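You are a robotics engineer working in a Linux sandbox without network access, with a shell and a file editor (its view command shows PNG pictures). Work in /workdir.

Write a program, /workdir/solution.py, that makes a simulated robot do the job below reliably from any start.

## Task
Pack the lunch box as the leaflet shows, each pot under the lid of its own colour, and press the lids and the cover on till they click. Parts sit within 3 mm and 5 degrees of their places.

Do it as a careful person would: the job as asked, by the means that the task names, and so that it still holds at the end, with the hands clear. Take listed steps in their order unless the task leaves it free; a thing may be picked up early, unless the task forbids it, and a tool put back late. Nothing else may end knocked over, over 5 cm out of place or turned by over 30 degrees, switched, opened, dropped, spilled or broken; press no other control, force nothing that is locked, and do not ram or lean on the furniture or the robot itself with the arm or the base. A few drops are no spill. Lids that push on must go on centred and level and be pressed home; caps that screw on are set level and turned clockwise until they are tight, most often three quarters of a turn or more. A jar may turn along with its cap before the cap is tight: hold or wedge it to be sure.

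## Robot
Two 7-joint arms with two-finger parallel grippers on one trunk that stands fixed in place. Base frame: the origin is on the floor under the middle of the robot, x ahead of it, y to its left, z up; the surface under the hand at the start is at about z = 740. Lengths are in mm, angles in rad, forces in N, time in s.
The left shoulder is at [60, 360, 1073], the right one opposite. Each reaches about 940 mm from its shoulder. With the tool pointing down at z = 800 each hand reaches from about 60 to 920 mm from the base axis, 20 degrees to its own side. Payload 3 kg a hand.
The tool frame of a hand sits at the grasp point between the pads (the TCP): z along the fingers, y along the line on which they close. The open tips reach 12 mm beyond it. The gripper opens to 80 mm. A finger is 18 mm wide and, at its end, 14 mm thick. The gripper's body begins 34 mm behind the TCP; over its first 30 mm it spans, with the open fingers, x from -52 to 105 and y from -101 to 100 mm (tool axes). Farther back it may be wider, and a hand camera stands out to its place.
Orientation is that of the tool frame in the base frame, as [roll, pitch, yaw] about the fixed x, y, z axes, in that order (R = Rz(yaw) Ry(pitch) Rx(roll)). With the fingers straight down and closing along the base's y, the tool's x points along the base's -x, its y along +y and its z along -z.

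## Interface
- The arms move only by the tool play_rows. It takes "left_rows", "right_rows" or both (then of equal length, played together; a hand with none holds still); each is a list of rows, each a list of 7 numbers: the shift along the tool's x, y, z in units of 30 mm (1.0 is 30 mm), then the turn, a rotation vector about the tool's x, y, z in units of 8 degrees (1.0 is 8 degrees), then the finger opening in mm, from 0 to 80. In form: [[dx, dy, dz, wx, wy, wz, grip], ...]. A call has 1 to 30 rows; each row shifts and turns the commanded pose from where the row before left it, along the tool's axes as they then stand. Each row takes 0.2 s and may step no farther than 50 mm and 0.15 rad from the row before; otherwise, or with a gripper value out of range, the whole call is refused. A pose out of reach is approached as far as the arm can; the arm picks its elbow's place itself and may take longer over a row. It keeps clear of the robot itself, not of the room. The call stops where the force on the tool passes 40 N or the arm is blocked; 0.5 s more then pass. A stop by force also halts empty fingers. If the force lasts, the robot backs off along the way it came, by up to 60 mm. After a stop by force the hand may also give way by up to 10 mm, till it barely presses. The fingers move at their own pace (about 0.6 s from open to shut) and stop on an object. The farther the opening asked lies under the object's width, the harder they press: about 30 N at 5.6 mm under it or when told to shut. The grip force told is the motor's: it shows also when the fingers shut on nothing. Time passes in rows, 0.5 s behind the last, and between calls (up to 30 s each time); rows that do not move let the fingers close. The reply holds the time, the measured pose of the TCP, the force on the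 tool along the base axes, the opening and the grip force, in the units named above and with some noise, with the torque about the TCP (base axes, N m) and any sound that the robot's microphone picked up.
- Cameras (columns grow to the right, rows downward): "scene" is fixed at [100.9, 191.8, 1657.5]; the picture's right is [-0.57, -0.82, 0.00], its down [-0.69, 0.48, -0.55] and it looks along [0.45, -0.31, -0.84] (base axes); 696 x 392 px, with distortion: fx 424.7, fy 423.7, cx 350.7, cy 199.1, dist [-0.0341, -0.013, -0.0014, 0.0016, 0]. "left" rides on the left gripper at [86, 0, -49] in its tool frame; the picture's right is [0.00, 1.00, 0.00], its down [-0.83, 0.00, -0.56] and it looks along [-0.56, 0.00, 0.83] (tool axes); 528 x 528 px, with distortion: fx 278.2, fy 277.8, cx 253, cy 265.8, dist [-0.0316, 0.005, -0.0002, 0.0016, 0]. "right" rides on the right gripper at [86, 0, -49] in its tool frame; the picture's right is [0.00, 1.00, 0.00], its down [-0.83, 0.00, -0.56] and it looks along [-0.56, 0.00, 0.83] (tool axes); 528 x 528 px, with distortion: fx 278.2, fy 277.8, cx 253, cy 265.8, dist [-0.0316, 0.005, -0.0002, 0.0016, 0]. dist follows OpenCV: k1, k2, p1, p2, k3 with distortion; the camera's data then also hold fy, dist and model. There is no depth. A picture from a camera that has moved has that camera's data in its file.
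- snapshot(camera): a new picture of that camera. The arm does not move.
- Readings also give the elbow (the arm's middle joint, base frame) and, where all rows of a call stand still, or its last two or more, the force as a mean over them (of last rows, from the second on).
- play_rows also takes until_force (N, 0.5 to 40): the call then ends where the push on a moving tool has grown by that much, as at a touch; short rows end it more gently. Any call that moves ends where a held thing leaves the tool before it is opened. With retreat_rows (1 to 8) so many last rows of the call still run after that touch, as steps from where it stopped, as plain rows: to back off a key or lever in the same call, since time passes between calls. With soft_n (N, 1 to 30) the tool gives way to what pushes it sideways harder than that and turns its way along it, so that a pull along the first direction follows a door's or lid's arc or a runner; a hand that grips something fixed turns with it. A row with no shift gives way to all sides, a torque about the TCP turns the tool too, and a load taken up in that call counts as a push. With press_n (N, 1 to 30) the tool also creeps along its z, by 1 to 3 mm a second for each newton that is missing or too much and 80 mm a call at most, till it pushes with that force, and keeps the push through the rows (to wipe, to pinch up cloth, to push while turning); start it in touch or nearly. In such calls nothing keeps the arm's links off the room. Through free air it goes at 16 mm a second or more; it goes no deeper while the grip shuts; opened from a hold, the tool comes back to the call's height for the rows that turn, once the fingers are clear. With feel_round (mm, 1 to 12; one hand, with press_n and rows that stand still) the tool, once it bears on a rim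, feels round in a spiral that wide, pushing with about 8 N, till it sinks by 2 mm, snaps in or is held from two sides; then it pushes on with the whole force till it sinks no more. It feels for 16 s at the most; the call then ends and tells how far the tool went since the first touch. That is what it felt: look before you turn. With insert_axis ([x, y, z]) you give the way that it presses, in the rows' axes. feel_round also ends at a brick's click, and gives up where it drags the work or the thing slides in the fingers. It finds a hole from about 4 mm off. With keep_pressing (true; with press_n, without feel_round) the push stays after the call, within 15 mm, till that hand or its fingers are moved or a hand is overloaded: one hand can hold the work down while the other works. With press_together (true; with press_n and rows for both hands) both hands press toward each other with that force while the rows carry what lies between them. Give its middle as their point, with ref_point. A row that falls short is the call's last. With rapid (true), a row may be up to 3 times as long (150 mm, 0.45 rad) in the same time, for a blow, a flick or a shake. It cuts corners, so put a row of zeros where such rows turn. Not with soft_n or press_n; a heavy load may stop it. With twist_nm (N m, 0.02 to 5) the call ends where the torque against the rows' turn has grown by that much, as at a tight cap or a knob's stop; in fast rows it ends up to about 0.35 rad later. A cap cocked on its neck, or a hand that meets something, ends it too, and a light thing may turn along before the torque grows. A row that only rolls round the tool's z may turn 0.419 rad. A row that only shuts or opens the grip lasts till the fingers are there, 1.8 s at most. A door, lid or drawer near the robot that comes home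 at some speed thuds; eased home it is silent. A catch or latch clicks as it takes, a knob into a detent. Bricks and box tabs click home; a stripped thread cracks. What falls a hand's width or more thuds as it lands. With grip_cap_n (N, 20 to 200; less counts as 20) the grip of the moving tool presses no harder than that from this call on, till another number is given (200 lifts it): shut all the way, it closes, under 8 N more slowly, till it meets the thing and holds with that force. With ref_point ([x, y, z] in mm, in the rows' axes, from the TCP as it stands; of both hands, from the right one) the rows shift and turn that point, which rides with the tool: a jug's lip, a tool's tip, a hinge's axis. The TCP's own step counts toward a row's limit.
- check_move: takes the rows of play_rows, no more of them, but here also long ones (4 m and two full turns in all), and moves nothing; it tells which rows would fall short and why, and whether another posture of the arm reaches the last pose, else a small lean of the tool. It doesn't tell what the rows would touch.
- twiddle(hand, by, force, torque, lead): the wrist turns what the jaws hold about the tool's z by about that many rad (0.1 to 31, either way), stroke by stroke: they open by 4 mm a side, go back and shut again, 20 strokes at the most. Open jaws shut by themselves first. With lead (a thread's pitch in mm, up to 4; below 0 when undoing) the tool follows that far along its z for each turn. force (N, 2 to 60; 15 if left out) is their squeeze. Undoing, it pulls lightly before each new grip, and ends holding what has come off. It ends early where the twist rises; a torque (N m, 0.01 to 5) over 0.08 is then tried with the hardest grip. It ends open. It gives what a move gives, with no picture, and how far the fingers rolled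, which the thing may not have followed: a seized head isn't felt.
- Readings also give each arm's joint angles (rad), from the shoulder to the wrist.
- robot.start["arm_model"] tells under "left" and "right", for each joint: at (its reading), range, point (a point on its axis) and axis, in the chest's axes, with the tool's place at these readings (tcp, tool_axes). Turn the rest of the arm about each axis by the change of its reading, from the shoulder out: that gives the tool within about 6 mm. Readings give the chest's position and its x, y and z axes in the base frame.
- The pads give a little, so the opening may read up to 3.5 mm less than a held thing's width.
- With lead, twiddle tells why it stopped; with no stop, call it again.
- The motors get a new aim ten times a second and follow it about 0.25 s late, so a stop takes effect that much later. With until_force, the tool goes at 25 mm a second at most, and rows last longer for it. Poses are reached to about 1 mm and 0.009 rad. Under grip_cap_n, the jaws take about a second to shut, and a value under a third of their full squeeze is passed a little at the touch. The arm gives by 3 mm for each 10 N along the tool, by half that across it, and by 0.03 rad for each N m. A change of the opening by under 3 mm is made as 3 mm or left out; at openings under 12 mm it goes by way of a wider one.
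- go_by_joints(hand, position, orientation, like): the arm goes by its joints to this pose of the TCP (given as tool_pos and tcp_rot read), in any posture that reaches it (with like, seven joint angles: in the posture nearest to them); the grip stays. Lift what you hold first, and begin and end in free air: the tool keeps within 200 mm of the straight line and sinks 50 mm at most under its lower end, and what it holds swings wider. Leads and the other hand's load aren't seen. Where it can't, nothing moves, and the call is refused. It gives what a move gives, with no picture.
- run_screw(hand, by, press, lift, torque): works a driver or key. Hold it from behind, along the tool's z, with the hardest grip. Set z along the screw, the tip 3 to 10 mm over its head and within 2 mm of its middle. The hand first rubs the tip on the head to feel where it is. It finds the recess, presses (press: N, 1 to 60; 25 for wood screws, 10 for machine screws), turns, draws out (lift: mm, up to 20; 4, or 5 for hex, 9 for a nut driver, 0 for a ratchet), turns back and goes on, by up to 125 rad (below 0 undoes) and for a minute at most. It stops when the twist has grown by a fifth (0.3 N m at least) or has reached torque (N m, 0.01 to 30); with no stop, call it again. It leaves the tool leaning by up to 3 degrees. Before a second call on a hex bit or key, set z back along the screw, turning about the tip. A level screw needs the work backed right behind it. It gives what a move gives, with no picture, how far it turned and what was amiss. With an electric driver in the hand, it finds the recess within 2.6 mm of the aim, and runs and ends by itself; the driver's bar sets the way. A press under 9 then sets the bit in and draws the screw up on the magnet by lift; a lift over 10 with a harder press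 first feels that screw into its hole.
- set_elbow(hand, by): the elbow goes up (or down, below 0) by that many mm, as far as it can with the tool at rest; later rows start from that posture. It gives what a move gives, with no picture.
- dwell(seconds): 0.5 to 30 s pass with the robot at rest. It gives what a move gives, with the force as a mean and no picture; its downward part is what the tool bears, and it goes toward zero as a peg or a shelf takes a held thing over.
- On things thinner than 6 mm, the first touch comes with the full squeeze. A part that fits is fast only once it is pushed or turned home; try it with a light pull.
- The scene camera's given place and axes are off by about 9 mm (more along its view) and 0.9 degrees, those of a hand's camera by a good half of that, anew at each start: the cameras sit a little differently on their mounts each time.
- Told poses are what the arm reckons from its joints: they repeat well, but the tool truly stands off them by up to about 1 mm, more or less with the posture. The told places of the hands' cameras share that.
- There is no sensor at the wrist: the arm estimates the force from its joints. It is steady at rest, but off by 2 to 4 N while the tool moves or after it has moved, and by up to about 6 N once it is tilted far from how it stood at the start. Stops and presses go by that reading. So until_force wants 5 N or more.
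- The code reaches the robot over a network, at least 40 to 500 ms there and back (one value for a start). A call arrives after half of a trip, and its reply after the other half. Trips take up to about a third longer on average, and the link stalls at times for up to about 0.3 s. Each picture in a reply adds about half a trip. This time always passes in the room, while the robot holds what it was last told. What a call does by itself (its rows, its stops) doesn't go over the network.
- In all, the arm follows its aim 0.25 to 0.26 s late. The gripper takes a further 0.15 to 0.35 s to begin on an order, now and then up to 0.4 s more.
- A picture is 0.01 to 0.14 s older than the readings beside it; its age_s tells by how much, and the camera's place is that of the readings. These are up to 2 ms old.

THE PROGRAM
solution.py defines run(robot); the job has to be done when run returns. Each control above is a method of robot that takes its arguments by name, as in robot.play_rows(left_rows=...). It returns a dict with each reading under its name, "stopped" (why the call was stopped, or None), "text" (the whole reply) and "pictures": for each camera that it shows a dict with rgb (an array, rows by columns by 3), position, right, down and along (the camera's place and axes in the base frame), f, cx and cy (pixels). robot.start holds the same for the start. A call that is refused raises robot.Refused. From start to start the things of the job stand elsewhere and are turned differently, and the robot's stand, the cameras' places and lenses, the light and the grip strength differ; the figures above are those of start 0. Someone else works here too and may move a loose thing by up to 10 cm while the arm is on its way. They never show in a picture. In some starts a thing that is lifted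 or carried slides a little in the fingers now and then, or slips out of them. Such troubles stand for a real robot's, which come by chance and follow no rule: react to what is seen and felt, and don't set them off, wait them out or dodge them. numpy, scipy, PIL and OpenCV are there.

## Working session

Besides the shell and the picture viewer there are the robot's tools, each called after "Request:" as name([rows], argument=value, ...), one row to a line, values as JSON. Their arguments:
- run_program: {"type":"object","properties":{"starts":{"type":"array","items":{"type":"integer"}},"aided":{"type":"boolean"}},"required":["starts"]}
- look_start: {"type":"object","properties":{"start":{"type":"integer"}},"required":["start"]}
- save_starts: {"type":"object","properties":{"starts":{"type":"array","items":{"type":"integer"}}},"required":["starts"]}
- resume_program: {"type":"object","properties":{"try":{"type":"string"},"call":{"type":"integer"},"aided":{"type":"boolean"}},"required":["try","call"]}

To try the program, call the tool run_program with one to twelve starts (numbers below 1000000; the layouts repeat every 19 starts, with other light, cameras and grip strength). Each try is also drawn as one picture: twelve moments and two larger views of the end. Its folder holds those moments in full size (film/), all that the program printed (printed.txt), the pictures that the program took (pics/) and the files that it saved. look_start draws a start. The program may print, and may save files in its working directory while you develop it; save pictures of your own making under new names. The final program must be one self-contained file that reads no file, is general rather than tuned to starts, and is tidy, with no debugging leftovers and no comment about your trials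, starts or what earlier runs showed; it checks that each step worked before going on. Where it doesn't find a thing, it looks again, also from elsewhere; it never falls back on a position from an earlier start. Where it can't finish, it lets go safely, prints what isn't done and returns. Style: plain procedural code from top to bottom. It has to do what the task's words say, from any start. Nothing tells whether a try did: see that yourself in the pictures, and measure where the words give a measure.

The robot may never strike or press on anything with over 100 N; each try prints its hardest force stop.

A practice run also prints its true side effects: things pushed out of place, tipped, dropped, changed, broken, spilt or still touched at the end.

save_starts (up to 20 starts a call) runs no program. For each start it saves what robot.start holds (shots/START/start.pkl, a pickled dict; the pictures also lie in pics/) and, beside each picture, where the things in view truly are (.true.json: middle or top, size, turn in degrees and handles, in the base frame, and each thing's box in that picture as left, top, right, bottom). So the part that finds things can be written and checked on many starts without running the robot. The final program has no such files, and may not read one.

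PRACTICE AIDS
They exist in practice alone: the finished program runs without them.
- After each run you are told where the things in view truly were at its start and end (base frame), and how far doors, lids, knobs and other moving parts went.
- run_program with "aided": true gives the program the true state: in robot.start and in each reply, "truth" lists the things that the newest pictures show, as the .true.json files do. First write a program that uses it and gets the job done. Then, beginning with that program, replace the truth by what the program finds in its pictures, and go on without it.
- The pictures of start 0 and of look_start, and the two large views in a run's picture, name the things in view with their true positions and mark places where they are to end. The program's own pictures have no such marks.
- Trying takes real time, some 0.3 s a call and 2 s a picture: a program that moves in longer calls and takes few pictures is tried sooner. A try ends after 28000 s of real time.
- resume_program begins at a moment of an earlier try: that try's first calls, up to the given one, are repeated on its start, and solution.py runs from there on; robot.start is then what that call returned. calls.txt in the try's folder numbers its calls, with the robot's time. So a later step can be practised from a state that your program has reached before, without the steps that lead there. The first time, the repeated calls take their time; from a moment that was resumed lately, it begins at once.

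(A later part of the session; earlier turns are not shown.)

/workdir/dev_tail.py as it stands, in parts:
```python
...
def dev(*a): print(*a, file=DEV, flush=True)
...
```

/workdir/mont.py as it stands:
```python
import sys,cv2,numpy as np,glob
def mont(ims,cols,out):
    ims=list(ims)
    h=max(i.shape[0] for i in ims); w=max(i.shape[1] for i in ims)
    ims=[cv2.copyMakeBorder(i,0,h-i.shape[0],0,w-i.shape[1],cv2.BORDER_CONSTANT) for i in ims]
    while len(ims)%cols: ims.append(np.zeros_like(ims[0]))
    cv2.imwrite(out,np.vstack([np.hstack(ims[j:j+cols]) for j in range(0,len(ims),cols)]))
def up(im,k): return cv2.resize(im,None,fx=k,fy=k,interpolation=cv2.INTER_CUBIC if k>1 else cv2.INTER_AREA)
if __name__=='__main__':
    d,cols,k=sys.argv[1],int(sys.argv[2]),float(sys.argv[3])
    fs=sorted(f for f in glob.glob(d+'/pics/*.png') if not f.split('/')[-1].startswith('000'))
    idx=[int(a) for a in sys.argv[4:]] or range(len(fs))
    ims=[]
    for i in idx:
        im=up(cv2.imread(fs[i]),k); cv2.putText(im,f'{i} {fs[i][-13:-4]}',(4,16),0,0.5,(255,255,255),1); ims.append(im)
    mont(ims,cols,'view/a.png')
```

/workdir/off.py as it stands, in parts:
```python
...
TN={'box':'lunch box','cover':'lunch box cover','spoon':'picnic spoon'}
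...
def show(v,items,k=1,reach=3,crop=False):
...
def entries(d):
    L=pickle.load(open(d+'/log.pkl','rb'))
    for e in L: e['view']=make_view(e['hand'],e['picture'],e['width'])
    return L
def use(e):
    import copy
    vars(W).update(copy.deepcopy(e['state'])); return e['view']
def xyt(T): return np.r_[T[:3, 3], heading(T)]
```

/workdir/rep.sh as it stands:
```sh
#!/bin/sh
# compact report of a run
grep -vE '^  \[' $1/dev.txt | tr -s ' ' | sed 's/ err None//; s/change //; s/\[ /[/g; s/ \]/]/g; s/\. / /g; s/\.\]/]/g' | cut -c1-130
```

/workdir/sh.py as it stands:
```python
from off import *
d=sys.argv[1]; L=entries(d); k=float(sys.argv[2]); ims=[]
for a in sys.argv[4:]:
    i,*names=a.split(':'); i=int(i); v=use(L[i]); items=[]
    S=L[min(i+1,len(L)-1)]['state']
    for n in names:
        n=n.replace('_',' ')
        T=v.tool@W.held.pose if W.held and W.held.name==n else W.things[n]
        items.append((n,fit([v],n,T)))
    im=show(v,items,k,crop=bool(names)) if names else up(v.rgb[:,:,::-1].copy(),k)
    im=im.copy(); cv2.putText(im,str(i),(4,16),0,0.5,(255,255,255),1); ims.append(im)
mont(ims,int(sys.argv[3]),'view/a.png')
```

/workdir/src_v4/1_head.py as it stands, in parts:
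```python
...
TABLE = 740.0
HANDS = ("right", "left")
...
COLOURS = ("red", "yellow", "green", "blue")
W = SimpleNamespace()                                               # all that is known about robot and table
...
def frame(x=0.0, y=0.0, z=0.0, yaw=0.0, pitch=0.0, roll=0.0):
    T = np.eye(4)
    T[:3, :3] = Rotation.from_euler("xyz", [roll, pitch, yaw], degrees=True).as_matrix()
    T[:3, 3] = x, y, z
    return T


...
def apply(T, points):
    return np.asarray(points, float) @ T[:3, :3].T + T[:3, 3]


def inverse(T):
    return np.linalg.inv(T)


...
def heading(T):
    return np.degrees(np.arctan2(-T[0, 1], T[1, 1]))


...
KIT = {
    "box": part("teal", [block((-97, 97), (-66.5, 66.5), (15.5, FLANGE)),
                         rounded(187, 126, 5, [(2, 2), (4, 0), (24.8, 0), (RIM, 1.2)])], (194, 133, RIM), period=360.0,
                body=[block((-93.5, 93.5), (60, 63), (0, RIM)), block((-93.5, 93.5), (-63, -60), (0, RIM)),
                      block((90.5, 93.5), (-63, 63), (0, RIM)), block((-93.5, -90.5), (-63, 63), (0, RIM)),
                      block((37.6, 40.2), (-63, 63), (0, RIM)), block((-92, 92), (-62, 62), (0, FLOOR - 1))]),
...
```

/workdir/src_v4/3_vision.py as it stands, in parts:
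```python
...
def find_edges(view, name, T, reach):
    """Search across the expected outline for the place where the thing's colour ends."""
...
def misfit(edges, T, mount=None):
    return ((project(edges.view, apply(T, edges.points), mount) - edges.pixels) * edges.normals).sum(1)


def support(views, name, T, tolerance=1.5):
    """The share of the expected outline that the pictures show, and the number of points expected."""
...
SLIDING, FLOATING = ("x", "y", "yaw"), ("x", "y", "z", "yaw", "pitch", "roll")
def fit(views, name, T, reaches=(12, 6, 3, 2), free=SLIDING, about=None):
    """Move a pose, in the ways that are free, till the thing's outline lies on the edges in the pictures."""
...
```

```bash
cd /workdir; for d in runs/022_*; do echo "== $d"; cat $d/printed.txt | head -5; ./rep.sh $d | grep -E 'FINAL|SLIP|FOUND|TROUBLE|HANDED|drag|ferry|False|Traceback'; done
```

```text
== runs/022_start22
TAKE blue lid left ferry cost 95 slant 31/31 w 56 [900 177 740 -30] 
TAKE blue lid left drag cost 170 slant 28/28 w 0 [900 178 740 -30] 
FINAL wd 0.4/0/-0 od 0.4/0/-0 rp 1.1/0 yp 1.3/0 gp 1.7/0 bp 1.8/0 rl 1.1/0 yl 1.3/0 gl 1.7/0 bl 1.8/0 ip 0.2/0/-0 ss 0.2/1/-0 cc 0
== runs/022_start32
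TAKE red pot left ferry cost 31 slant 12/12 w 49 [817 54 740 -33] 
SLIP blue pot
FOUND blue pot pics 39-47 [540 -141 740 57] err [1 -0.7 0] tilt 0/0 12s
TAKE yellow lid right ferry cost 30 slant 12/12 w 56 [801 -59 740 24] 
FINAL wd 1.0/0/-0 od 0.8/0/-0 rp 0.4/0 yp 1.7/0 gp 0.6/0 bp 1.5/0 rl 0.4/0 yl 1.7/0 gl 0.6/0 bl 1.5/0 ip 0.8/0/-0 ss 0.8/1/-0 cc 0
== runs/022_start49
SLIP red lid
FOUND red lid pics 40-48 [755 134 740 179] err [0.1 -0 0] tilt 0/0 6s
FINAL wd 0.4/0/0 od 0.6/0/0 rp 0.9/0 yp 0.3/0 gp 2.2/0 bp 0.5/0 rl 0.9/0 yl 0.3/0 gl 2.2/0 bl 0.5/0 ip 0.4/0/0 ss 0.4/1/0 cc 0.0/1
== runs/022_start53
FINAL wd 0.6/0/0 od 0.6/0/0 rp 1.2/0 yp 0.7/0 gp 0.6/0 bp 1.1/0 rl 1.2/0 yl 0.7/0 gl 0.6/0 bl 1.1/0 ip 1.0/0/0 ss 2.3/1/0 cc 0.0/1
== runs/022_start54
TAKE blue lid left ferry cost 32 slant 12/12 w 56 [812 46 740 -36] 
TAKE spoon right drag cost 24 slant 0/0 w 0 [394 -575 740 20] 
FINAL wd 0.6/0/0 od 1.2/0/0 rp 1.7/0 yp 1.2/0 gp 1.3/0 bp 1.1/0 rl 1.7/0 yl 1.2/0 gl 1.3/0 bl 1.1/0 ip 0.9/0/0 ss 1.9/1/-1 cc 0.0/
== runs/022_start55
SLIP yellow pot
FOUND yellow pot pics 31-39 [511 -121 740 2] err [-1.2 1.1 0] tilt 0/0 11s
FINAL wd 0.7/0/-0 od 0.7/0/-0 rp 2.7/0 yp 0.7/0 gp 1.2/0 bp 1.2/0 rl 2.7/0 yl 0.7/0 gl 1.2/0 bl 1.2/0 ip 1.0/0/-0 ss 1.9/1/-0 cc 0
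== runs/022_start57
SPOT yellow pot False 0.00/122 [0 0 0 0] err [71 13.1 0] tilt 0/0
FOUND yellow pot pics 31-39 [663 37 740 124] err [1 -0.1 0] tilt 0/0 13s
TAKE blue lid left ferry cost 43 slant 24/24 w 56 [819 42 740 -34] 
FINAL wd 0.5/0/0 od 0.8/0/-1 rp 1.4/0 yp 1.3/0 gp 2.6/0 bp 1.3/0 rl 1.4/0 yl 1.3/0 gl 2.6/0 bl 1.3/0 ip 1.5/0/0 ss 0.7/1/-1 cc 0.0
== runs/022_start59
TAKE red lid left ferry cost 32 slant 12/12 w 56 [803 47 740 -4] 
SPOT red lid False 0.00/129 [0 0 0 -0] err [7.7 -72 0] tilt 0/0
FOUND red lid pics 40-48 [795 119 740 158] err [-0.4 -0 0] tilt 0/0 8s
SPOT yellow pot False 0.33/15 [-0 -0 0 -0] err [-1.7 -0 -0] tilt 0/0
FINAL wd 0.4/0/0 od 0.6/0/0 rp 2.2/0 yp 1.2/0 gp 1.1/0 bp 2.1/0 rl 2.2/0 yl 1.2/0 gl 1.1/0 bl 2.1/0 ip 0.4/0/0 ss 1.0/1/-1 cc 0.0/
== runs/022_start60
SPOT green lid False 0.00/120 [-0 -0 0 0] err [26.7 71.1 0] tilt 0/0
FOUND green lid pics 46-54 [420 -30 740 19] err [-1.1 0.3 0] tilt 0/0 2s
TAKE blue lid left drag cost 159 slant 28/28 w 0 [898 178 740 38] 
FINAL wd 0.5/0/0 od 0.5/0/0 rp 1.9/0 yp 0.1/0 gp 1.7/0 bp 0.5/0 rl 1.9/0 yl 0.1/0 gl 1.7/0 bl 0.5/0 ip 1.2/0/0 ss 0.7/1/0 cc 0.0/1
== runs/022_start61
TAKE yellow lid left ferry cost 43 slant 24/24 w 56 [777 250 740 74] 
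SPOT box False 0.00/0 [0 0 0 0] err [0.2 0.1 0] tilt 0/0
TAKE spoon right ferry cost 20 slant 0/0 w 12 [591 -114 740 -83] 
SPOT spoon False 0.00/164 [0 0 0 0] err [5 -58.1 0] tilt 0/0
FOUND spoon pics 57-65 [625 -48 740 -119] err [-0.4 -0.3 0] tilt 0/0 9s
SPOT box False 0.79/202 [0 0 0 0] err [-2.2 -0.6 0] tilt 0/0
FOUND box pics 69-71 [435 -90 740 14] err [-1.2 -0.6 0] tilt 0/0 in box 0s
SPOT box False 0.13/211 [0 0 0 -0] err [-1.2 -0.6 0] tilt 0/0
FOUND box pics 73-75 [435 -89 740 14] err [-1.3 -0.3 0] tilt 0/0 in box 0s
SPOT box False 0.69/213 [0 -0 0 0] err [-1.3 -0.3 0] tilt 0/0
FOUND box pics 77-79 [435 -89 740 14] err [-1.3 -0.5 0] tilt 0/0 in box 0s
TROUBLE the box was lost from sight
FINAL wd 0.6/0/-0 od 0.6/0/-0 rp 1.3/0 yp 1.1/0 gp 1.7/0 bp 1.1/0 rl 1.3/0 yl 1.1/0 gl 1.7/0 bl 1.1/0 ip 1.7/0/-1 ss 1.0/1/-0 cc 0
== runs/022_start63
TAKE spoon right ferry cost 40 slant 24/24 w 12 [459 -381 740 18] 
FINAL wd 0.6/0/0 od 1.2/0/0 rp 1.2/0 yp 1.2/0 gp 1.1/0 bp 0.6/0 rl 1.2/0 yl 1.2/0 gl 1.1/0 bl 0.6/0 ip 0.4/0/0 ss 1.4/1/0 cc 0.0/1
== runs/022_start65
FINAL wd 0.5/0/-0 od 0.5/0/-0 rp 0.8/0 yp 1.0/0 gp 0.7/0 bp 1.7/0 rl 0.8/0 yl 1.0/0 gl 0.7/0 bl 1.7/0 ip 2.0/0/-0 ss 0.8/1/-0 cc 0
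```

```bash
cd /workdir && ./rep.sh runs/022_start61 | tail -48; grep -n "PIC 6[6-9]" -B3 runs/022_start61/dev.txt | cut -c1-200
```

```text
pressed to 39.0 26 True
SPOT box True 0.97/297 [-0.4 0.2 0 0] err [-0.9 0.1 0] tilt 0/0
PLACED blue lid [0.49 0.3] 0.91/93
TAKE ice pack right pack cost 67 slant 0/0 w 47 [603 -314 740 87] 
SPOT ice pack True 1.00/215 [0.1 0.8 0 -0.2] err [0.2 0.3 0] tilt 0/0
HOLD ice pack [0.3 -0 0 -0] 0.96/228 err [-0.1 -0.4 0.4] tilt 0/0
SPOT box True 0.96/256 [0.5 -0.2 0 -0.1] err [-0.3 0 0] tilt 0/0
ice pack short by -1.7
SPOT box True 0.91/191 [-0.4 -0 0 0] err [-0.8 -0.1 0] tilt 0/0
PLACED ice pack [0.55 0.15] 0.93/95
TAKE spoon right ferry cost 20 slant 0/0 w 12 [591 -114 740 -83] 
SPOT spoon True 0.99/147 [-0.7 -0 0 -0] err [-0.2 0.2 0] tilt 0/0
TAKE spoon left pack cost 3 slant 0/0 w 12 [630 -106 740 -120] 
SPOT spoon False 0.00/164 [0 0 0 0] err [5 -58.1 0] tilt 0/0
FOUND spoon pics 57-65 [625 -48 740 -119] err [-0.4 -0.3 0] tilt 0/0 9s
TAKE spoon left pack cost 3 slant 0/0 w 12 [625 -48 740 -119] 
SPOT spoon True 0.98/167 [2.1 0.4 0 -0.4] err [-1.1 -2.3 0] tilt 0/0
HOLD spoon [-0.6 0.2 -1.3 -0.2] 0.99/93 err [-0.4 -1 -1.9] tilt 0/0
SPOT box True 0.88/190 [-1.5 -0.2 0 -0.3] err [-2.2 -0.6 0] tilt 0/0
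spoon short by -0.4
SPOT box False 0.79/202 [0 0 0 0] err [-2.2 -0.6 0] tilt 0/0
FOUND box pics 69-71 [435 -90 740 14] err [-1.2 -0.6 0] tilt 0/0 in box 0s
SPOT box False 0.13/211 [0 0 0 -0] err [-1.2 -0.6 0] tilt 0/0
FOUND box pics 73-75 [435 -89 740 14] err [-1.3 -0.3 0] tilt 0/0 in box 0s
SPOT box False 0.69/213 [0 -0 0 0] err [-1.3 -0.3 0] tilt 0/0
FOUND box pics 77-79 [435 -89 740 14] err [-1.3 -0.5 0] tilt 0/0 in box 0s
TROUBLE the box was lost from sight
SPOT box True 0.89/214 [1.3 0.3 0 0.5] err [-0.1 0.1 0] tilt 0/0
PLACED red lid [0.12 0.63] 0.98/165
PLACED yellow lid [-0.94 -0.75] 0.94/83
PLACED green lid [0.18 0.92] 0.93/121
PLACED blue lid [-0.29 -0.1] 0.89/76
PLACED spoon [0.86 -5.92] 0.73/79
TAKE spoon right pack cost 1 slant 0/0 w 12 [505 -71 772 109] 
SPOT spoon True 0.93/67 [0.5 6.2 0 -4.9] err [-0.2 0.8 -1] tilt 0/0
SPOT box True 0.94/190 [-0.4 -0.6 0 -0] err [-0.3 -0.6 0] tilt 0/0
PLACED red lid [0.43 0.95] 0.87/54
PLACED yellow lid [-0.89 -0.17] 0.94/71
PLACED green lid [0.46 1.12] 0.83/102
PLACED blue lid [-0.19 0.41] 0.97/109
PLACED spoon [1.19 -0.78] 0.88/83
TAKE cover right pack cost 1 slant 0/0 w 14 [719 -321 740 91] 
SPOT cover True 1.00/109 [-0.4 0.7 0 -0] err [0.2 -0.3 0.5] tilt 0/0
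HOLD cover [0.4 -0.1 -0 0] 0.86/88 err [0.6 -0.8 -0.2] tilt 0/0
cover short by -1.3
pressed to 61.7 26 True
PLACED cover [1.02 -0.12] 1.00/112
FINAL wd 0.6/0/-0 od 0.6/0/-0 rp 1.3/0 yp 1.1/0 gp 1.7/0 bp 1.1/0 rl 1.3/0 yl 1.1/0 gl 1.7/0 bl 1.1/0 ip 1.7/0/-1 ss 1.0/1/-0 cc 0
513-  [420] take_turn>park>move r n=4 pos [ 379.2 -599.5 1019.5] F [1.2 1.  0.4] w 79.9 0.1
514-  [421] approach>travel>move l n=23 pos [ 626.9  -46.  1018. ] F [0.7 2.  1.8] w 23.7 0.1
515-  [422] approach>travel>move l n=9 pos [626.3 -44.8 789.8] F [1.7 0.7 1. ] w 23.7 0.1
516:  [423] PIC 66 take>approach>approach
--
522-  [428] deliver>rise>move l n=7 pos [625.9 -47.6 781.9] F [1.2 1.7 0.6] w 11.1 36.0
523-  [429] sight_seat>travel>move l n=3 pos [625.9 -47.2 828.4] F [0.1 0.7 2. ] w 11.1 35.8
524-  [430] sight_seat>travel>move l n=19 pos [436.8 -91.  828.3] F [1.9 1.2 0.6] w 11.1 36.2
525:  [431] PIC 67 deliver>insert>sight_seat
--
534-  [437] let_go>rise>move l n=6 pos [498.2 -75.9 808.1] F [-0.3  1.   1.1] w 18.1 0.1
535-  [438] look_at_box>travel>move l n=3 pos [497.9 -76.4 843.7] F [0.9 1.2 1.3] w 79.7 0.1
536-  [439] look_at_box>travel>move l n=4 pos [433.8 -89.  843.7] F [0.1 1.  1. ] w 79.7 0.1
537:  [440] PIC 68 verified>tidy>look_at_box
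538-SPOT box False 0.79/202 change [0. 0. 0. 0.] err [-2.2 -0.6  0. ] tilt 0/0
539-  [441] circle>travel>move l n=5 pos [433.4 -89.  955.1] F [0.  0.9 2. ] w 79.7 0.1
540-  [442] circle>travel>move l n=15 pos [451.9 -82.9 954.6] F [1.4 1.  1.6] w 79.7 0.1
541:  [443] PIC 69 search>search>circle
```

```bash
cd /workdir && grep -n "TAKE spoon" -A45 runs/022_start54/dev.txt | cut -c1-220 | head -70; grep -n -i "force" runs/022_start54/dev.txt | grep -v "until\|grown" | head
```

```text
480:TAKE spoon right drag cost 24 slant 0/0 w 0 [ 394. -575.  740.   20.] 
481-  [389] approach>travel>move r n=15 pos [ 394.3 -566.7  845.4] F [ 0.5  0.8 -1.2] w 0.0 22.5 stops so far: 1, the hardest at 40 N
482-  [390] approach>travel>move r n=3 pos [ 394.  -566.2  792. ] F [ 0.   1.6 -1.9] w 0.0 23.4 stops so far: 1, the hardest at 40 N
483-  [391] PIC 57 drag>approach>approach
484-SPOT spoon True 0.89/152 change [-0.2 -0.2  0.  -0.1] err [-0.7  0.6  0. ] tilt 0/0
485-  [392] deliver>drag>move r n=4 pos [ 393.8 -566.9  772. ] F [0.  0.6 0.1] w 0.0 22.3 stops so far: 1, the hardest at 40 N
486-  [393] deliver>drag>lower r n=25 pos [ 394.  -566.9  765. ] F [1.  0.7 0.3] w 0.0 23.0 stops so far: 1, the hardest at 40 N stopped in row 11 (right hand): the force on the tool changed by as much as was asked; the 
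487-  [394] deliver>drag>move r n=2 pos [ 394.1 -566.9  764.9] F [-0.2  1.6  5.9] w 0.0 22.4 stops so far: 1, the hardest at 40 N
488-  [395] deliver>drag>move r n=11 pos [ 399.9 -528.8  765.4] F [-1.2 -2.7  4.8] w 0.0 22.9 stops so far: 1, the hardest at 40 N
489-  [396] drag>rise>move r n=6 pos [ 400.1 -527.8  803.6] F [ 0.4  1.5 -1.1] w 0.0 22.9 stops so far: 1, the hardest at 40 N
490:TAKE spoon right pack cost 1 slant 0/0 w 12 [ 400. -537.  740.   20.] 
491-  [397] approach>travel>move r n=2 pos [ 399.9 -527.9  808.6] F [ 1.4  0.2 -0.3] w 24.0 0.0 stops so far: 1, the hardest at 40 N
492-  [398] approach>travel>move r n=12 pos [ 397.2 -538.4  808.9] F [-0.8  1.5 -1. ] w 24.0 0.0 stops so far: 1, the hardest at 40 N
493-  [399] approach>travel>move r n=2 pos [ 396.7 -538.4  791.7] F [-0.6  1.7 -1.3] w 24.0 0.1 stops so far: 1, the hardest at 40 N
494-  [400] PIC 58 take>approach>approach
495-SPOT spoon True 0.87/126 change [-0.7 -7.   0.  -0.2] err [-1.2  0.9  0. ] tilt 0/0
496-  [401] take>line_up>move r n=3 pos [ 398.5 -544.9  777.5] F [ 0.1  2.1 -0.9] w 24.0 0.1 stops so far: 1, the hardest at 40 N
497-  [402] deliver>take>line_up r n=4 pos [ 398.5 -545.6  767.3] F [ 0.7  1.3 -1. ] w 24.0 0.0 stops so far: 1, the hardest at 40 N
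498-  [403] deliver>take>line_up r n=4 pos [ 399.2 -544.6  767.6] F [-0.2  0.9 -0.8] w 24.0 0.1 stops so far: 1, the hardest at 40 N
499-  [404] deliver>take>lower r n=4 pos [ 399.5 -544.5  758.7] F [0.2 2.  0.7] w 24.0 0.1 stops so far: 1, the hardest at 40 N
500-  [405] take>shut_on>set_grip r n=3 pos [ 399.4 -544.5  758.7] F [0.3 1.8 0.6] w 11.2 29.2 stops so far: 1, the hardest at 40 N
501-  [406] deliver>rise>move r n=7 pos [ 399.5 -544.7  782.4] F [ 0.8  0.8 -2.5] w 11.2 29.3 stops so far: 1, the hardest at 40 N
502-  [407] sight_seat>travel>move r n=3 pos [ 399.2 -544.2  830. ] F [ 0.7  1.  -1.1] w 11.2 28.7 stops so far: 1, the hardest at 40 N
503-  [408] sight_seat>travel>move r n=14 pos [ 626.6 -229.4  831.7] F [-0.7 -0.8 -0.8] w 11.2 29.2 stops so far: 1, the hardest at 40 N
504-  [409] PIC 59 deliver>insert>sight_seat
505-HOLD spoon [-0.1  0.4  0.   0. ] 0.86/64 err [-1.1  0.9 -1.1] tilt 0/1
506-SPOT box True 0.85/193 change [-0.1 -0.7  0.   0.1] err [-2.2  1.   0. ] tilt 0/0
507-  [410] deliver>insert>move r n=15 pos [ 626.4 -295.5  823.4] F [ 1.3  1.8 -1.3] w 11.2 28.9 stops so far: 1, the hardest at 40 N
508-  [411] insert>line_up>move r n=3 pos [ 626.5 -295.4  809.7] F [-0.2  1.3 -1.4] w 11.2 28.7 stops so far: 1, the hardest at 40 N
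509-  [412] deliver>insert>line_up r n=4 pos [ 626.4 -295.8  799.3] F [ 0.1  0.5 -0.4] w 11.2 29.0 stops so far: 1, the hardest at 40 N
510-  [413] deliver>insert>line_up r n=4 pos [ 625.7 -294.7  800.1] F [ 1.1  1.6 -1.1] w 11.2 28.9 stops so far: 1, the hardest at 40 N
511-  [414] deliver>insert>line_up r n=4 pos [ 627.4 -294.3  799.3] F [ 1.1  0.2 -1.6] w 11.2 29.1 stops so far: 1, the hardest at 40 N
512-  [415] deliver>insert>line_up r n=4 pos [ 626.3 -294.8  800.1] F [ 0.   0.3 -1.7] w 11.2 29.1 stops so far: 1, the hardest at 40 N
513-  [416] deliver>insert>lower r n=11 pos [ 626.3 -294.6  791.1] F [-0.1  1.1  2.3] w 11.2 28.9 stops so far: 1, the hardest at 40 N
514-spoon short by 0.3
515-  [417] deliver>let_go>set_grip r n=3 pos [ 626.1 -294.5  790. ] F [0.  1.7 1.3] w 18.2 0.0 stops so far: 1, the hardest at 40 N
516-  [418] let_go>rise>move r n=7 pos [ 626.1 -294.7  811. ] F [ 1.5  0.9 -2.1] w 18.2 0.0 stops so far: 1, the hardest at 40 N
517-  [419] look_at_box>travel>move r n=3 pos [ 625.5 -294.7  846.1] F [-0.2  1.1  0.1] w 80.0 0.0 stops so far: 1, the hardest at 40 N
518-  [420] look_at_box>travel>move r n=4 pos [ 628.7 -229.6  846. ] F [-0.4  2.8 -1.2] w 80.0 0.1 stops so far: 1, the hardest at 40 N
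519-  [421] PIC 60 verified>tidy>look_at_box
520-SPOT box True 0.77/181 change [ 0.2  0.2  0.  -0.1] err [-2.   0.8  0. ] tilt 0/0
521-PLACED spoon [ 0.22 -0.33] 0.79/84
522-  [422] look_at_box>travel>move r n=2 pos [ 628.6 -229.7  846.1] F [-0.1  3.  -1. ] w 80.0 0.1 stops so far: 1, the hardest at 40 N
523-  [423] PIC 61 deliver>tidy>look_at_box
524-SPOT box True 0.83/182 change [-0.   0.1  0.  -0. ] err [-1.8  0.8  0. ] tilt 0/0
525-PLACED red lid [-0.76 -0.39] 0.86/50
526-PLACED yellow lid [-0.31 -0.37] 0.97/67
527-PLACED green lid [ 0.74 -0.39] 0.83/99
528-PLACED blue lid [ 0.08 -0.32] 0.88/102
529-PLACED spoon [ 0.25 -0.35] 0.78/83
530-TAKE cover right pack cost 1 slant 0/0 w 14 [ 731. -457.  740.   90.] 
531-  [424] approach>travel>move r n=13 pos [ 730.6 -457.9  845.3] F [1.4 0.7 0.2] w 25.4 0.0 stops so far: 1, the hardest at 40 N
532-  [425] approach>travel>move r n=2 pos [ 730.6 -457.4  837.8] F [1.2 0.4 0. ] w 25.4 0.1 stops so far: 1, the hardest at 40 N
533-  [426] PIC 62 take>approach>approach
534-SPOT cover True 1.00/104 change [-0.5  0.   0.   0.1] err [-1.2  0.1  0.5] tilt 0/0
535-  [427] take>line_up>move r n=3 pos [ 731.  -457.6  823.8] F [-0.9  0.8 -1.2] w 25.4 0.0 stops so far: 1, the hardest at 40 N
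85:  [81] deliver>insert>lower r n=25 pos [ 629.5 -202.6  773.7] F [0.2 1.  1.2] w 3.5 28.4 stopped in row 25 (right hand): the force on the tool changed by as much as was asked; the commanded pose now 
271:  [223] fasten>press>lower r n=28 pos [ 662.  -169.1  788.8] F [ 0.   1.3 -0.1] w 54.9 28.3 heard: snap stopped in row 18 (right hand): the force on the tool changed by as much as was asked; the commanded pose now 
332:  [271] fasten>press>lower r n=28 pos [ 661.5 -235.6  789.6] F [-0.3  1.6  0.8] w 54.2 28.4 heard: snap stopped in row 17 (right hand): the force on the tool changed by as much as was asked; the commanded pose now 
372:  [302] fasten>press>lower r n=28 pos [ 599.1 -170.8  788.7] F [-0.6  0.3  2.7] w 54.7 28.8 heard: snap stopped in row 16 (right hand): the force on the tool changed by as much as was asked; the commanded pose now 
406:  [331] set_aside>let_go>set_grip l n=3 pos [509.9 -83.9 754.1] F [ 0.8 -0.6 -0.9] w 61.0 0.1 stops so far: 1, the hardest at 40 N stopped in row 1 (left hand): the force on the tool passed its limit at 40 N (the readings are from after the 
435:  [354] fasten>press>lower r n=28 pos [ 599.5 -236.7  789. ] F [-1.4  1.   2. ] w 55.0 28.8 heard: snap stops so far: 1, the hardest at 40 N stopped in row 16 (right hand): the force on the tool changed by as much as was asked; the commanded pose now 
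486:  [393] deliver>drag>lower r n=25 pos [ 394.  -566.9  765. ] F [1.  0.7 0.3] w 0.0 23.0 stops so far: 1, the hardest at 40 N stopped in row 11 (right hand): the force on the tool changed by as much as was asked; the commanded pose now 
549:  [439] fasten>press>lower r n=28 pos [ 629.9 -230.7  814.1] F [ 1.6  4.9 -0.8] w 13.8 29.4 heard: snap stops so far: 1, the hardest at 40 N stopped in row 19 (right hand): the force on the tool changed by as much as was asked; the commanded pose now 
```

```bash
cd /workdir && sed -n 392,412p runs/022_start54/dev.txt | cut -c1-330; python3 sh.py runs/022_start61 1 3 68:box 72:box 76:box
```

```text
  [317] take>line_up>move l n=3 pos [811.2  44.1 776.2] F [1.8 1.1 1.2] w 68.0 0.1
  [318] deliver>take>line_up l n=4 pos [811.6  44.5 766.4] F [1.8 0.2 0. ] w 68.0 0.0
  [319] deliver>take>line_up l n=4 pos [812.1  44.6 766.7] F [ 1.5  0.6 -0.2] w 68.0 0.0
  [320] deliver>take>line_up l n=4 pos [813.2  44.8 766.1] F [ 1.4  0.8 -0.6] w 68.0 0.1
  [321] deliver>take>lower l n=4 pos [812.8  44.2 755.3] F [ 1.5 -0.4  0.3] w 68.0 0.1
  [322] take>shut_on>set_grip l n=3 pos [813.3  45.2 755.2] F [1.4 0.  1.8] w 55.0 28.8
  [323] deliver>rise>move l n=7 pos [813.3  45.3 779.3] F [ 0.7  1.1 -0.9] w 55.0 28.5
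  [324] set_aside>travel>move l n=3 pos [812.9  44.8 811. ] F [ 1.1 -0.7 -0.2] w 55.0 28.9
  [325] set_aside>travel>move l n=13 pos [508.3 -84.  812. ] F [2.4 0.4 0.5] w 55.0 28.9
  [326] set_aside>travel>move l n=3 pos [507.7 -84.1 774.3] F [ 0.9  0.4 -0.2] w 55.0 29.3
  [327] set_aside>line_up>move l n=2 pos [507.8 -83.9 776.4] F [ 1.   0.3 -0.6] w 55.0 28.9
  [328] deliver>set_aside>line_up l n=4 pos [507.6 -83.9 766.4] F [ 1.  -0.7 -0.3] w 55.0 28.8
  [329] deliver>set_aside>line_up l n=4 pos [509.8 -83.3 766.1] F [1.6 0.5 0.2] w 55.0 28.9
  [330] deliver>set_aside>lower l n=9 pos [510.  -83.5 755.2] F [ 2.1 -0.2  1.8] w 55.0 28.7
  [331] set_aside>let_go>set_grip l n=3 pos [509.9 -83.9 754.1] F [ 0.8 -0.6 -0.9] w 61.0 0.1 stops so far: 1, the hardest at 40 N stopped in row 1 (left hand): the force on the tool passed its limit at 40 N (the readings are from after the 
  [332] let_go>rise>move l n=7 pos [510.2 -83.7 777.8] F [ 0.3  0.3 -0.2] w 60.0 0.1 stops so far: 1, the hardest at 40 N
TAKE blue lid right pack cost 0 slant 0/0 w 56 [510. -82. 740.  90.] 
  [333] take_turn>park>move l n=30 pos [ 385.2  531.2 1019.1] F [ 1.5  1.8 -0.7] w 60.0 0.0 stops so far: 1, the hardest at 40 N
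  [334] take_turn>park>move l n=2 pos [ 379.5  559.8 1019. ] F [0.2 0.4 0.2] w 60.0 0.0 stops so far: 1, the hardest at 40 N
  [335] approach>travel>move r n=19 pos [ 511.9  -81.7 1020.1] F [ 0.2  1.1 -1.8] w 67.7 0.2 stops so far: 1, the hardest at 40 N
  [336] approach>travel>move r n=9 pos [509.4 -82.  791.2] F [ 0.8  1.3 -1.7] w 67.7 0.1 stops so far: 1, the hardest at 40 N
```

View /workdir/view/a.png

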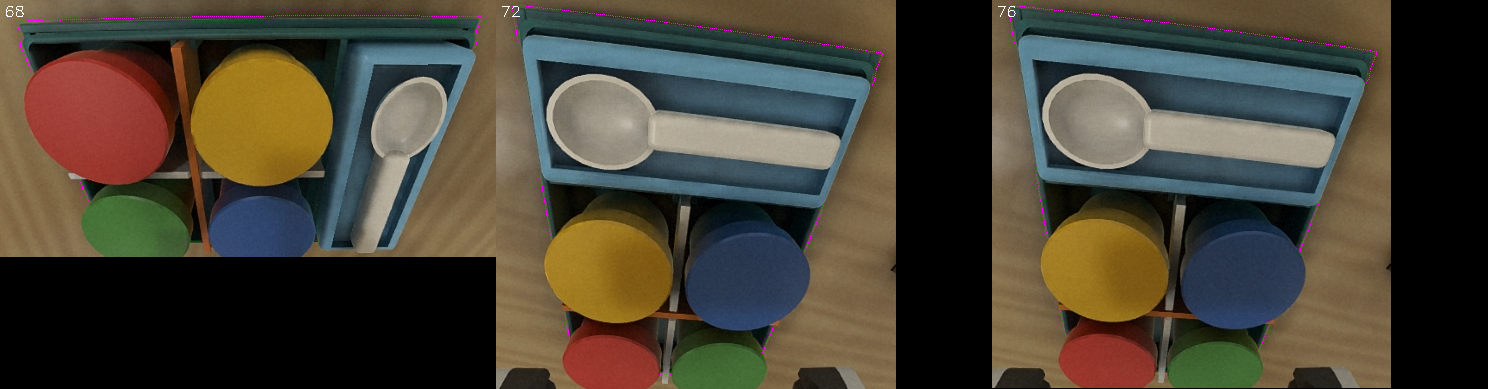

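```bash
cd /workdir && cat > t35.py <<'E'
from off import *
L=entries('runs/022_start61'); ims=[]
for i in (68,72,76):
    v=use(L[i]); T0=W.things['box']; T=T0
    print(i,support([v],'box',T))
    for r in (12,6,3,2):
        T=fit([v],'box',T,(r,)); print('  ',r,xyt(inverse(T0)@T),support([v],'box',T))
    ims.append(show(v,[('box',T0)],2,12,True))
mont(ims,2,'view/a.png')
E
python3 t35.py
```

```text
68 (np.float64(0.7920792079207921), 202)
   12 [ 1.03  0.23  0.   -0.05] (np.float64(0.6534653465346535), 202)
   6 [ 0.99  0.35  0.   -0.06] (np.float64(0.6157635467980296), 203)
   3 [ 0.94  0.55  0.   -0.07] (np.float64(0.03902439024390244), 205)
   2 [ 0.9   0.58  0.   -0.09] (np.float64(0.01951219512195122), 205)
72 (np.float64(0.13270142180094788), 211)
   12 [ 0.02 -0.17  0.    0.04] (np.float64(0.061611374407582936), 211)
   6 [ 0.01 -0.16  0.    0.05] (np.float64(0.07582938388625593), 211)
   3 [ 0.01 -0.17  0.    0.05] (np.float64(0.07109004739336493), 211)
   2 [ 0.01 -0.15  0.    0.04] (np.float64(0.08530805687203792), 211)
76 (np.float64(0.6948356807511737), 213)
   12 [ 0.18 -0.23  0.    0.02] (np.float64(0.1588785046728972), 214)
   6 [ 0.18 -0.23  0.    0.03] (np.float64(0.14553990610328638), 213)
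   3 [ 0.18 -0.23  0.    0.03] (np.float64(0.14084507042253522), 213)
   2 [ 0.16 -0.22  0.    0.04] (np.float64(0.17757009345794392), 214)
```

View /workdir/view/a.png

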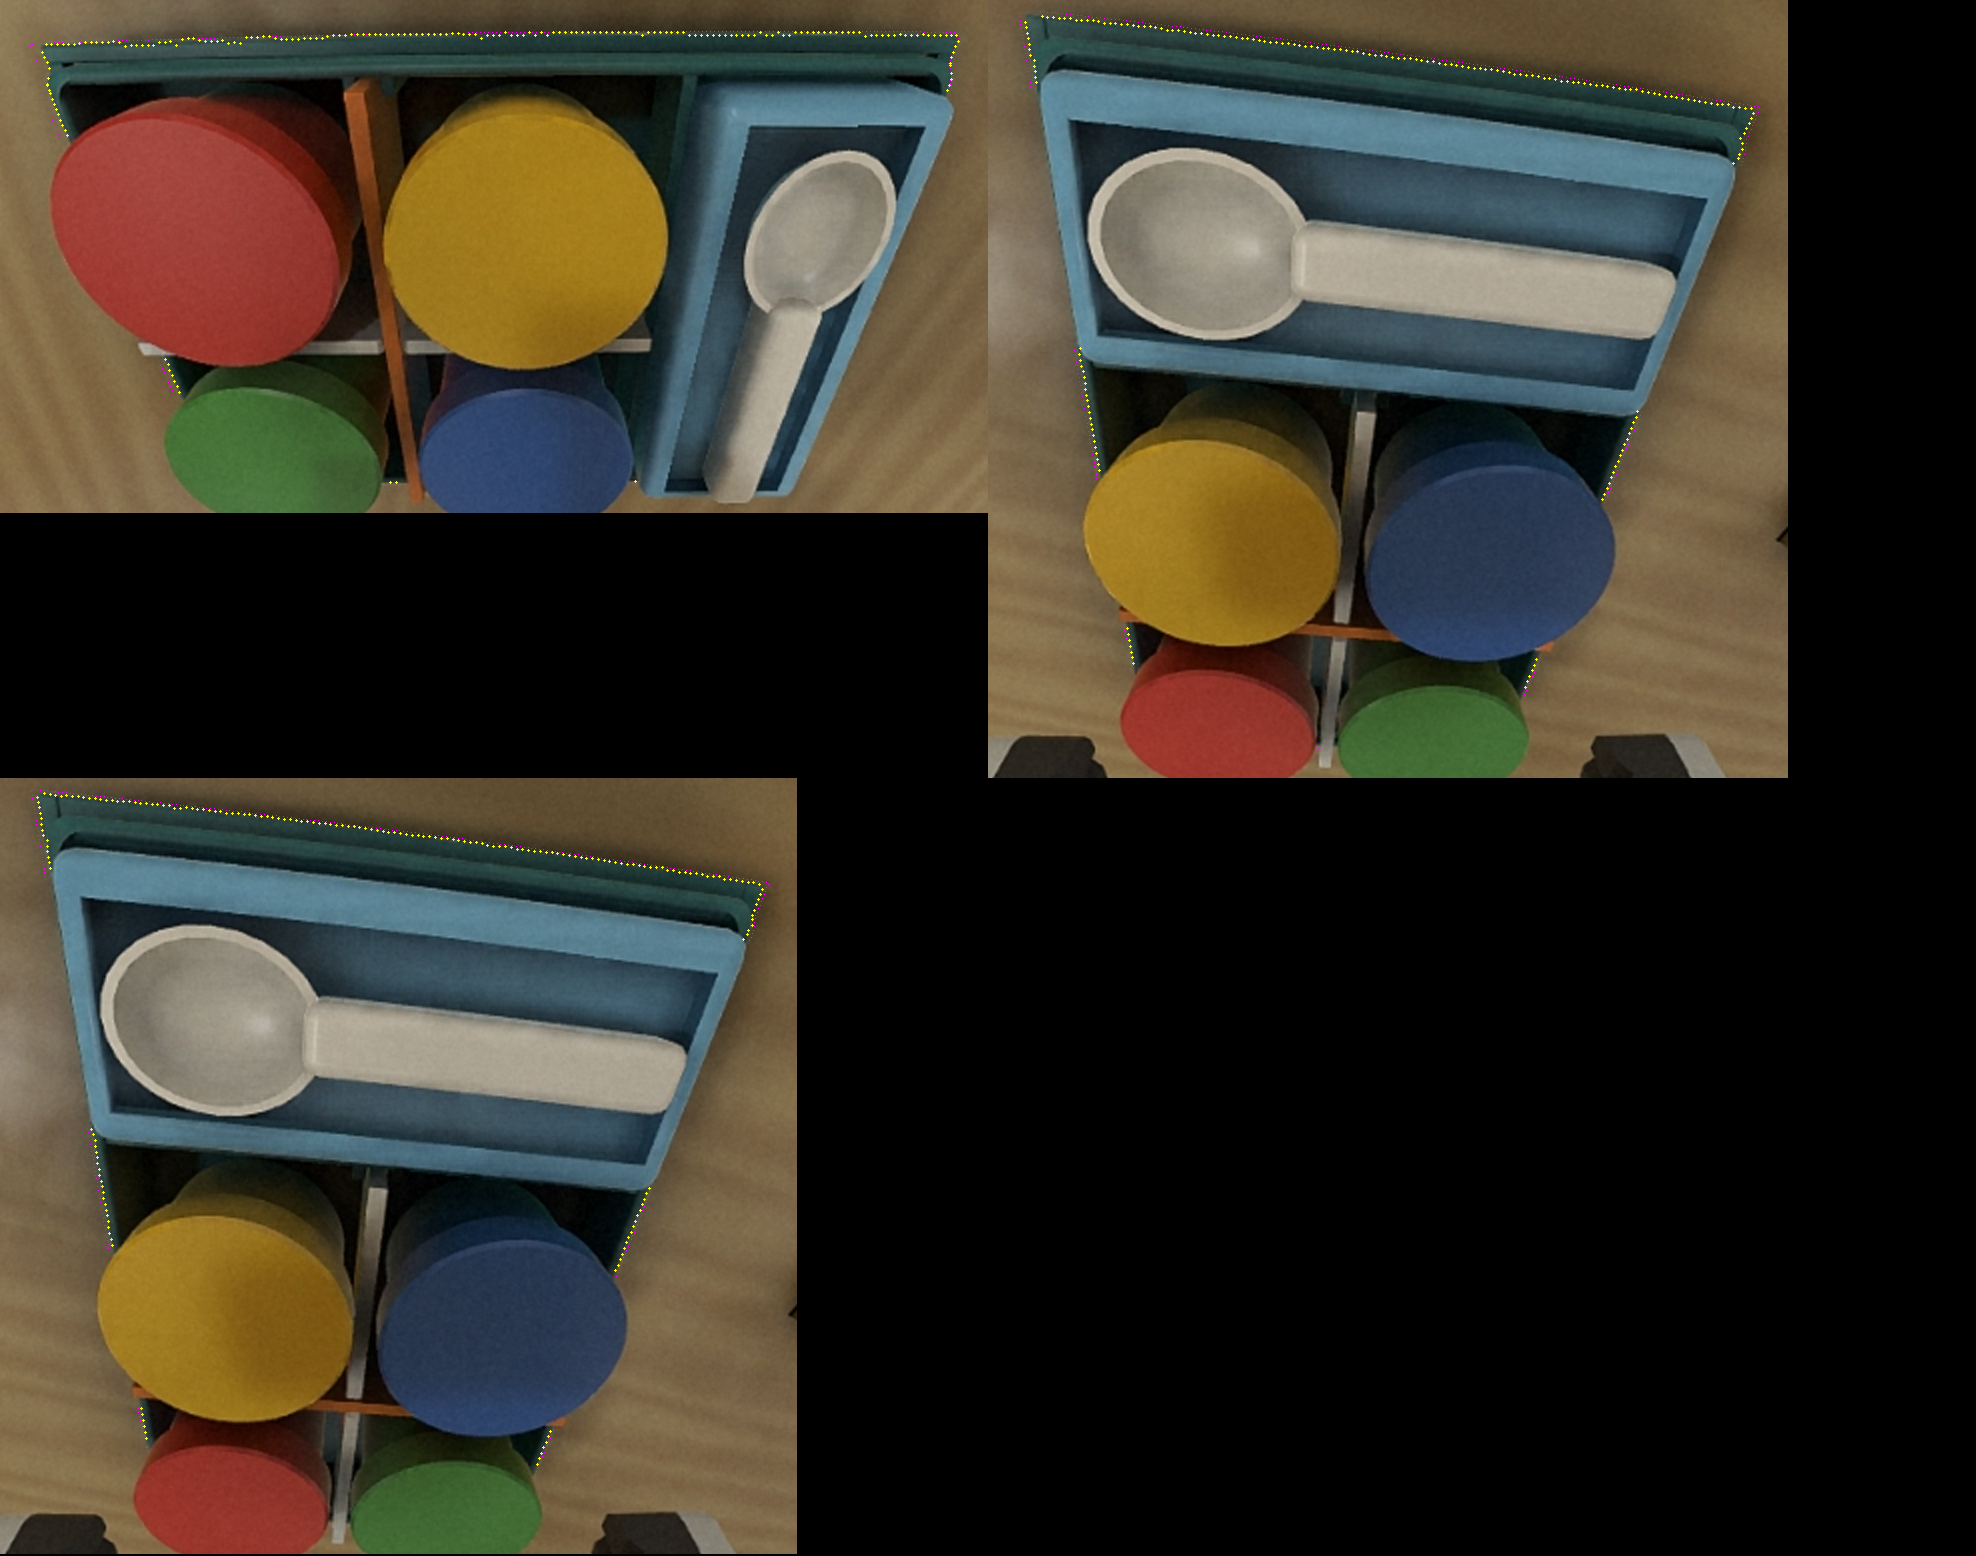

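```bash
cd /workdir && cat > t35.py <<'E'
from off import *
for d in sys.argv[1:]:
    L=entries(d); out={h:[] for h in HANDS}
    for i,e in enumerate(L):
        if i<9 or not ('look_at_box' in e['tag'] or 'sight_seat' in e['tag'] or i<21): continue
        v=use(e if i>20 else L[21])
        v=e['view']
        if 'cover' in W.packed or (W.held and W.held.name=='cover'): continue
        T=fit([v],'box',W.things['box']); F=fit([v],'box',T,(4,3,2),SLIDING+('z',))
        ed=find_edges(v,'box',T,4); m=misfit(ed,T)
        out[v.hand].append('%s%.1f/%.1f'%('c' if i<21 else '',F[2,3]-TABLE,np.median(m) if len(m) else 9))
    for h in HANDS: print(d[-7:],h[0],' '.join(out[h][:6]),'|',' '.join(out[h][6:][::2]))
E
python3 t35.py runs/022_start{61,54,55,57,49,53}
```

```text
start61 r c0.5/-0.1 c1.0/-0.0 c0.1/-0.1 c-0.8/0.6 c0.2/-0.1 c0.1/-0.1 | 1.1/-0.4 0.3/-0.1 0.3/-0.1 0.2/-0.2 0.2/-0.2 1.3/-0.0 0.5/-0.5 0.6/-0.4 0.2/-0.1
start61 l c-0.4/0.4 c-0.1/0.3 c-0.2/0.3 c-0.8/0.6 c-0.3/0.2 c-0.1/0.1 | -1.4/1.1 -0.1/0.1 0.0/9.0 -1.3/0.4 -1.7/1.9
start54 r c0.2/1.2 c-1.1/0.4 c1.0/1.1 c-1.2/0.9 c-1.0/0.4 c-0.7/0.3 | -0.9/0.8 0.4/1.1 -1.0/0.9 -1.4/0.9 -1.0/0.8 -2.9/1.0 -0.6/1.1 -2.6/0.0 -2.2/1.1 -2.5/1.0 -2.7/1.1 -0.5/0.8 -0.7/1.0
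start54 l c-0.3/0.4 c0.9/0.4 c0.8/0.4 c-0.3/0.1 c-8.0/0.4 c0.3/0.3 | 
start55 r c-0.4/0.1 c0.9/-0.4 c1.2/0.1 c0.3/-0.2 c-4.0/0.4 c-0.4/-0.1 | -0.1/0.1 0.4/0.2 0.1/0.0 0.1/0.1 -0.0/0.1 -1.2/0.3 -0.0/0.0 -0.1/0.1 -4.0/0.0 -2.0/0.3 -0.9/-0.0 0.3/-0.2 0.1/-0.0 -0.4/-0.5
start55 l c-0.5/0.2 c0.1/-0.0 c1.6/0.5 c-1.8/-0.1 c-0.2/0.1 c0.2/-0.1 | 
start57 r c-1.3/0.2 c-0.6/0.0 c-0.4/-0.3 c-0.7/-0.4 c0.3/-0.3 c1.2/-0.1 | 0.4/-0.4 0.2/-0.7 -0.2/-0.3 0.4/-0.4 0.6/-0.4 0.6/-0.5 0.7/-0.8 0.8/-0.5 0.4/-0.5 0.9/-0.7 0.7/-0.6 0.5/-0.7 0.4/-0.5
start57 l c-0.0/0.1 c-0.2/0.1 c1.8/0.6 c-1.0/0.5 c-1.5/0.9 c-0.5/0.4 | 
start49 r c-0.9/-0.3 c2.6/0.0 c-0.3/0.1 c0.6/-0.1 c1.4/0.1 c0.2/0.0 | -0.2/0.0 0.8/-0.3 -0.1/-0.1 0.1/-0.1 0.1/-0.2 0.2/-0.2 -0.3/0.3 -0.2/0.2 -0.0/-0.0 0.0/0.2 0.1/-0.1 0.1/-0.0 0.0/-0.2
start49 l c0.2/-0.1 c1.1/-0.3 c-0.1/0.1 c0.2/-0.4 c6.2/0.9 c-0.1/0.1 | 0.6/-0.9 -0.0/-0.0
start53 r c-0.1/0.1 c-0.0/0.8 c0.5/-0.0 c-1.2/0.7 c-2.2/0.6 c-1.6/0.4 | 0.1/0.0 -0.0/0.4 -0.3/0.1 -0.2/0.1 -0.4/-0.1 -0.1/0.1 -0.1/0.1 -0.2/0.0 -0.0/0.1 -0.9/0.4 -0.1/0.0 0.0/-0.0
start53 l c1.5/0.1 c-3.4/0.2 c-0.6/0.5 c-1.9/0.1 c-0.1/0.1 c0.5/0.2 | -0.6/0.4
```

```bash
cd /workdir && cat > t36.py <<'E'
from off import *
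import re
E={}; 
for d in sys.argv[1:]:
    L=entries(d); TR={}
    for e in L:
        for t in e['truth'] or []: TR[t['name']]=t
    st=L[-1]['state']; 
    if 'cover' not in st['packed']: continue
    b=TR['lunch box']; c=TR['lunch box cover']
    box=frame(*(np.array(b['centre'][:2])+c['centre'][:2])/2,TABLE,heading(st['things']['box']))
    line=[]
    txt=open(d+'/dev.txt').read()
    for n in [c+' lid' for c in COLOURS]+['spoon','ice pack']:
        t=TR[TN.get(n,n)]; e=apply(inverse(box@KIT[n].seat),t['centre'])[:2]
        m=re.findall(r'PLACED %s \[\s*(\S+)\s+(\S+)\s*\]'%n,txt); mine=np.array(m[-1],float)
        E.setdefault(n,[]).append(np.r_[e,mine]); line.append('%s %5.1f %5.1f (%4.1f %4.1f)'%(n[0],*e,*mine))
    print(d[-7:],'box %4.1f %4.1f'%tuple(apply(inverse(box),st['things']['box'][:3,3])[:2]),' '.join(line[:5]))
for n,v in E.items():
    v=np.array(v); print(n,'mean',v.mean(0),'sd',v.std(0),'diff sd',(v[:,:2]-v[:,2:]).std(0))
E
python3 t36.py runs/022_*
```

```text
start22 box  0.3  0.3 r  -0.0  -1.1 ( 0.5 -1.2) y  -1.1   0.7 (-0.9  0.9) g   1.4   1.0 ( 1.1  0.9) b   1.5  -1.0 ( 1.2 -1.2) s  -0.1  -0.1 (-1.0 -0.7)
start32 box -0.0 -1.0 r  -0.0   0.4 ( 0.0  0.9) y  -0.9  -1.4 (-0.6 -0.4) g  -0.6   0.2 (-0.1  0.5) b  -1.4  -0.6 (-0.8 -0.5) s  -0.8   0.2 ( 0.9 -0.6)
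start49 box  0.2  0.3 r   0.3   0.9 (-0.3  0.6) y   0.3   0.0 ( 0.1  0.4) g   0.5  -2.1 ( 0.2 -1.6) b   0.5   0.0 ( 0.1  0.2) s   0.1   0.4 ( 1.4  0.0)
start53 box  0.1 -2.0 r   0.3  -1.1 ( 1.0 -0.7) y  -0.7   0.0 (-0.3 -0.1) g  -0.5  -0.1 ( 0.1  0.1) b  -0.5  -1.0 (-0.1 -0.2) s  -1.9   1.4 ( 0.6  0.0)
start54 box -1.8 -1.8 r  -1.7  -0.1 (-0.8 -0.4) y  -0.7  -1.0 (-0.3 -0.4) g  -0.5  -1.1 ( 0.7 -0.4) b  -0.5  -1.0 ( 0.1 -0.3) s  -1.9   0.4 ( 0.2 -0.3)
start55 box -1.0 -0.9 r   1.7  -2.1 ( 0.3 -1.2) y  -0.1  -0.7 (-0.6 -0.2) g   1.0  -0.8 (-0.1 -0.6) b   0.9  -0.8 ( 0.3 -0.2) s  -1.7   0.9 (-0.2  0.6)
start57 box  0.4 -0.2 r   1.4   0.3 ( 0.5  0.4) y   0.8   0.9 (-0.3  0.8) g   1.8   1.9 ( 0.5  1.5) b  -0.3   1.2 (-1.2  0.7) s  -0.2  -0.7 (-0.6 -0.8)
start59 box  0.5 -1.6 r  -0.6  -2.1 (-1.0 -0.6) y  -0.6  -1.0 (-0.2  0.1) g   0.4  -1.1 (-0.1 -0.8) b  -0.6  -2.0 (-0.4 -1.3) s  -0.9   0.4 ( 1.0 -0.1)
start60 box  1.4  0.2 r   1.7  -0.9 ( 0.9 -0.6) y  -0.0   0.1 (-0.1  0.1) g   1.6   0.6 ( 0.6  0.6) b   0.4  -0.3 ( 0.1 -0.4) s  -0.6  -0.4 (-1.4 -0.6)
start61 box -0.5 -0.5 r   0.5   1.2 ( 0.4  0.9) y  -1.0  -0.4 (-0.9 -0.2) g  -0.5   1.6 ( 0.5  1.1) b  -1.0  -0.3 (-0.2  0.4) s  -0.7   0.6 ( 1.2 -0.8)
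start63 box  0.3  0.7 r  -0.6  -1.0 (-0.3 -1.4) y  -0.6   1.0 (-0.5  0.5) g   0.4  -1.0 ( 0.7 -1.3) b  -0.6   0.0 ( 0.2 -0.3) s   0.0   1.4 ( 1.4 -0.4)
start65 box  0.5  0.7 r   0.2   0.8 (-0.1  0.2) y   0.4   0.9 ( 0.3  0.2) g   0.2   0.7 ( 0.4  0.4) b  -0.8   1.5 (-1.4  0.4) s   0.1  -0.8 (-0.9 -0.8)
red lid mean [ 0.26 -0.41  0.1  -0.24] sd [0.95 1.1  0.58 0.79] diff sd [0.66 0.58]
yellow lid mean [-0.34 -0.07 -0.34  0.13] sd [0.6  0.8  0.36 0.41] diff sd [0.45 0.51]
green lid mean [ 0.43 -0.02  0.39  0.03] sd [0.82 1.19 0.37 0.94] diff sd [0.78 0.37]
blue lid mean [-0.2  -0.35 -0.17 -0.24] sd [0.8  0.93 0.67 0.58] diff sd [0.57 0.58]
spoon mean [-0.7   0.31  0.21 -0.36] sd [0.73 0.69 0.97 0.41] diff sd [1.25 0.55]
ice pack mean [-0.05 -0.    0.46 -0.1 ] sd [0.76 0.8  1.02 0.45] diff sd [0.94 0.52]
```

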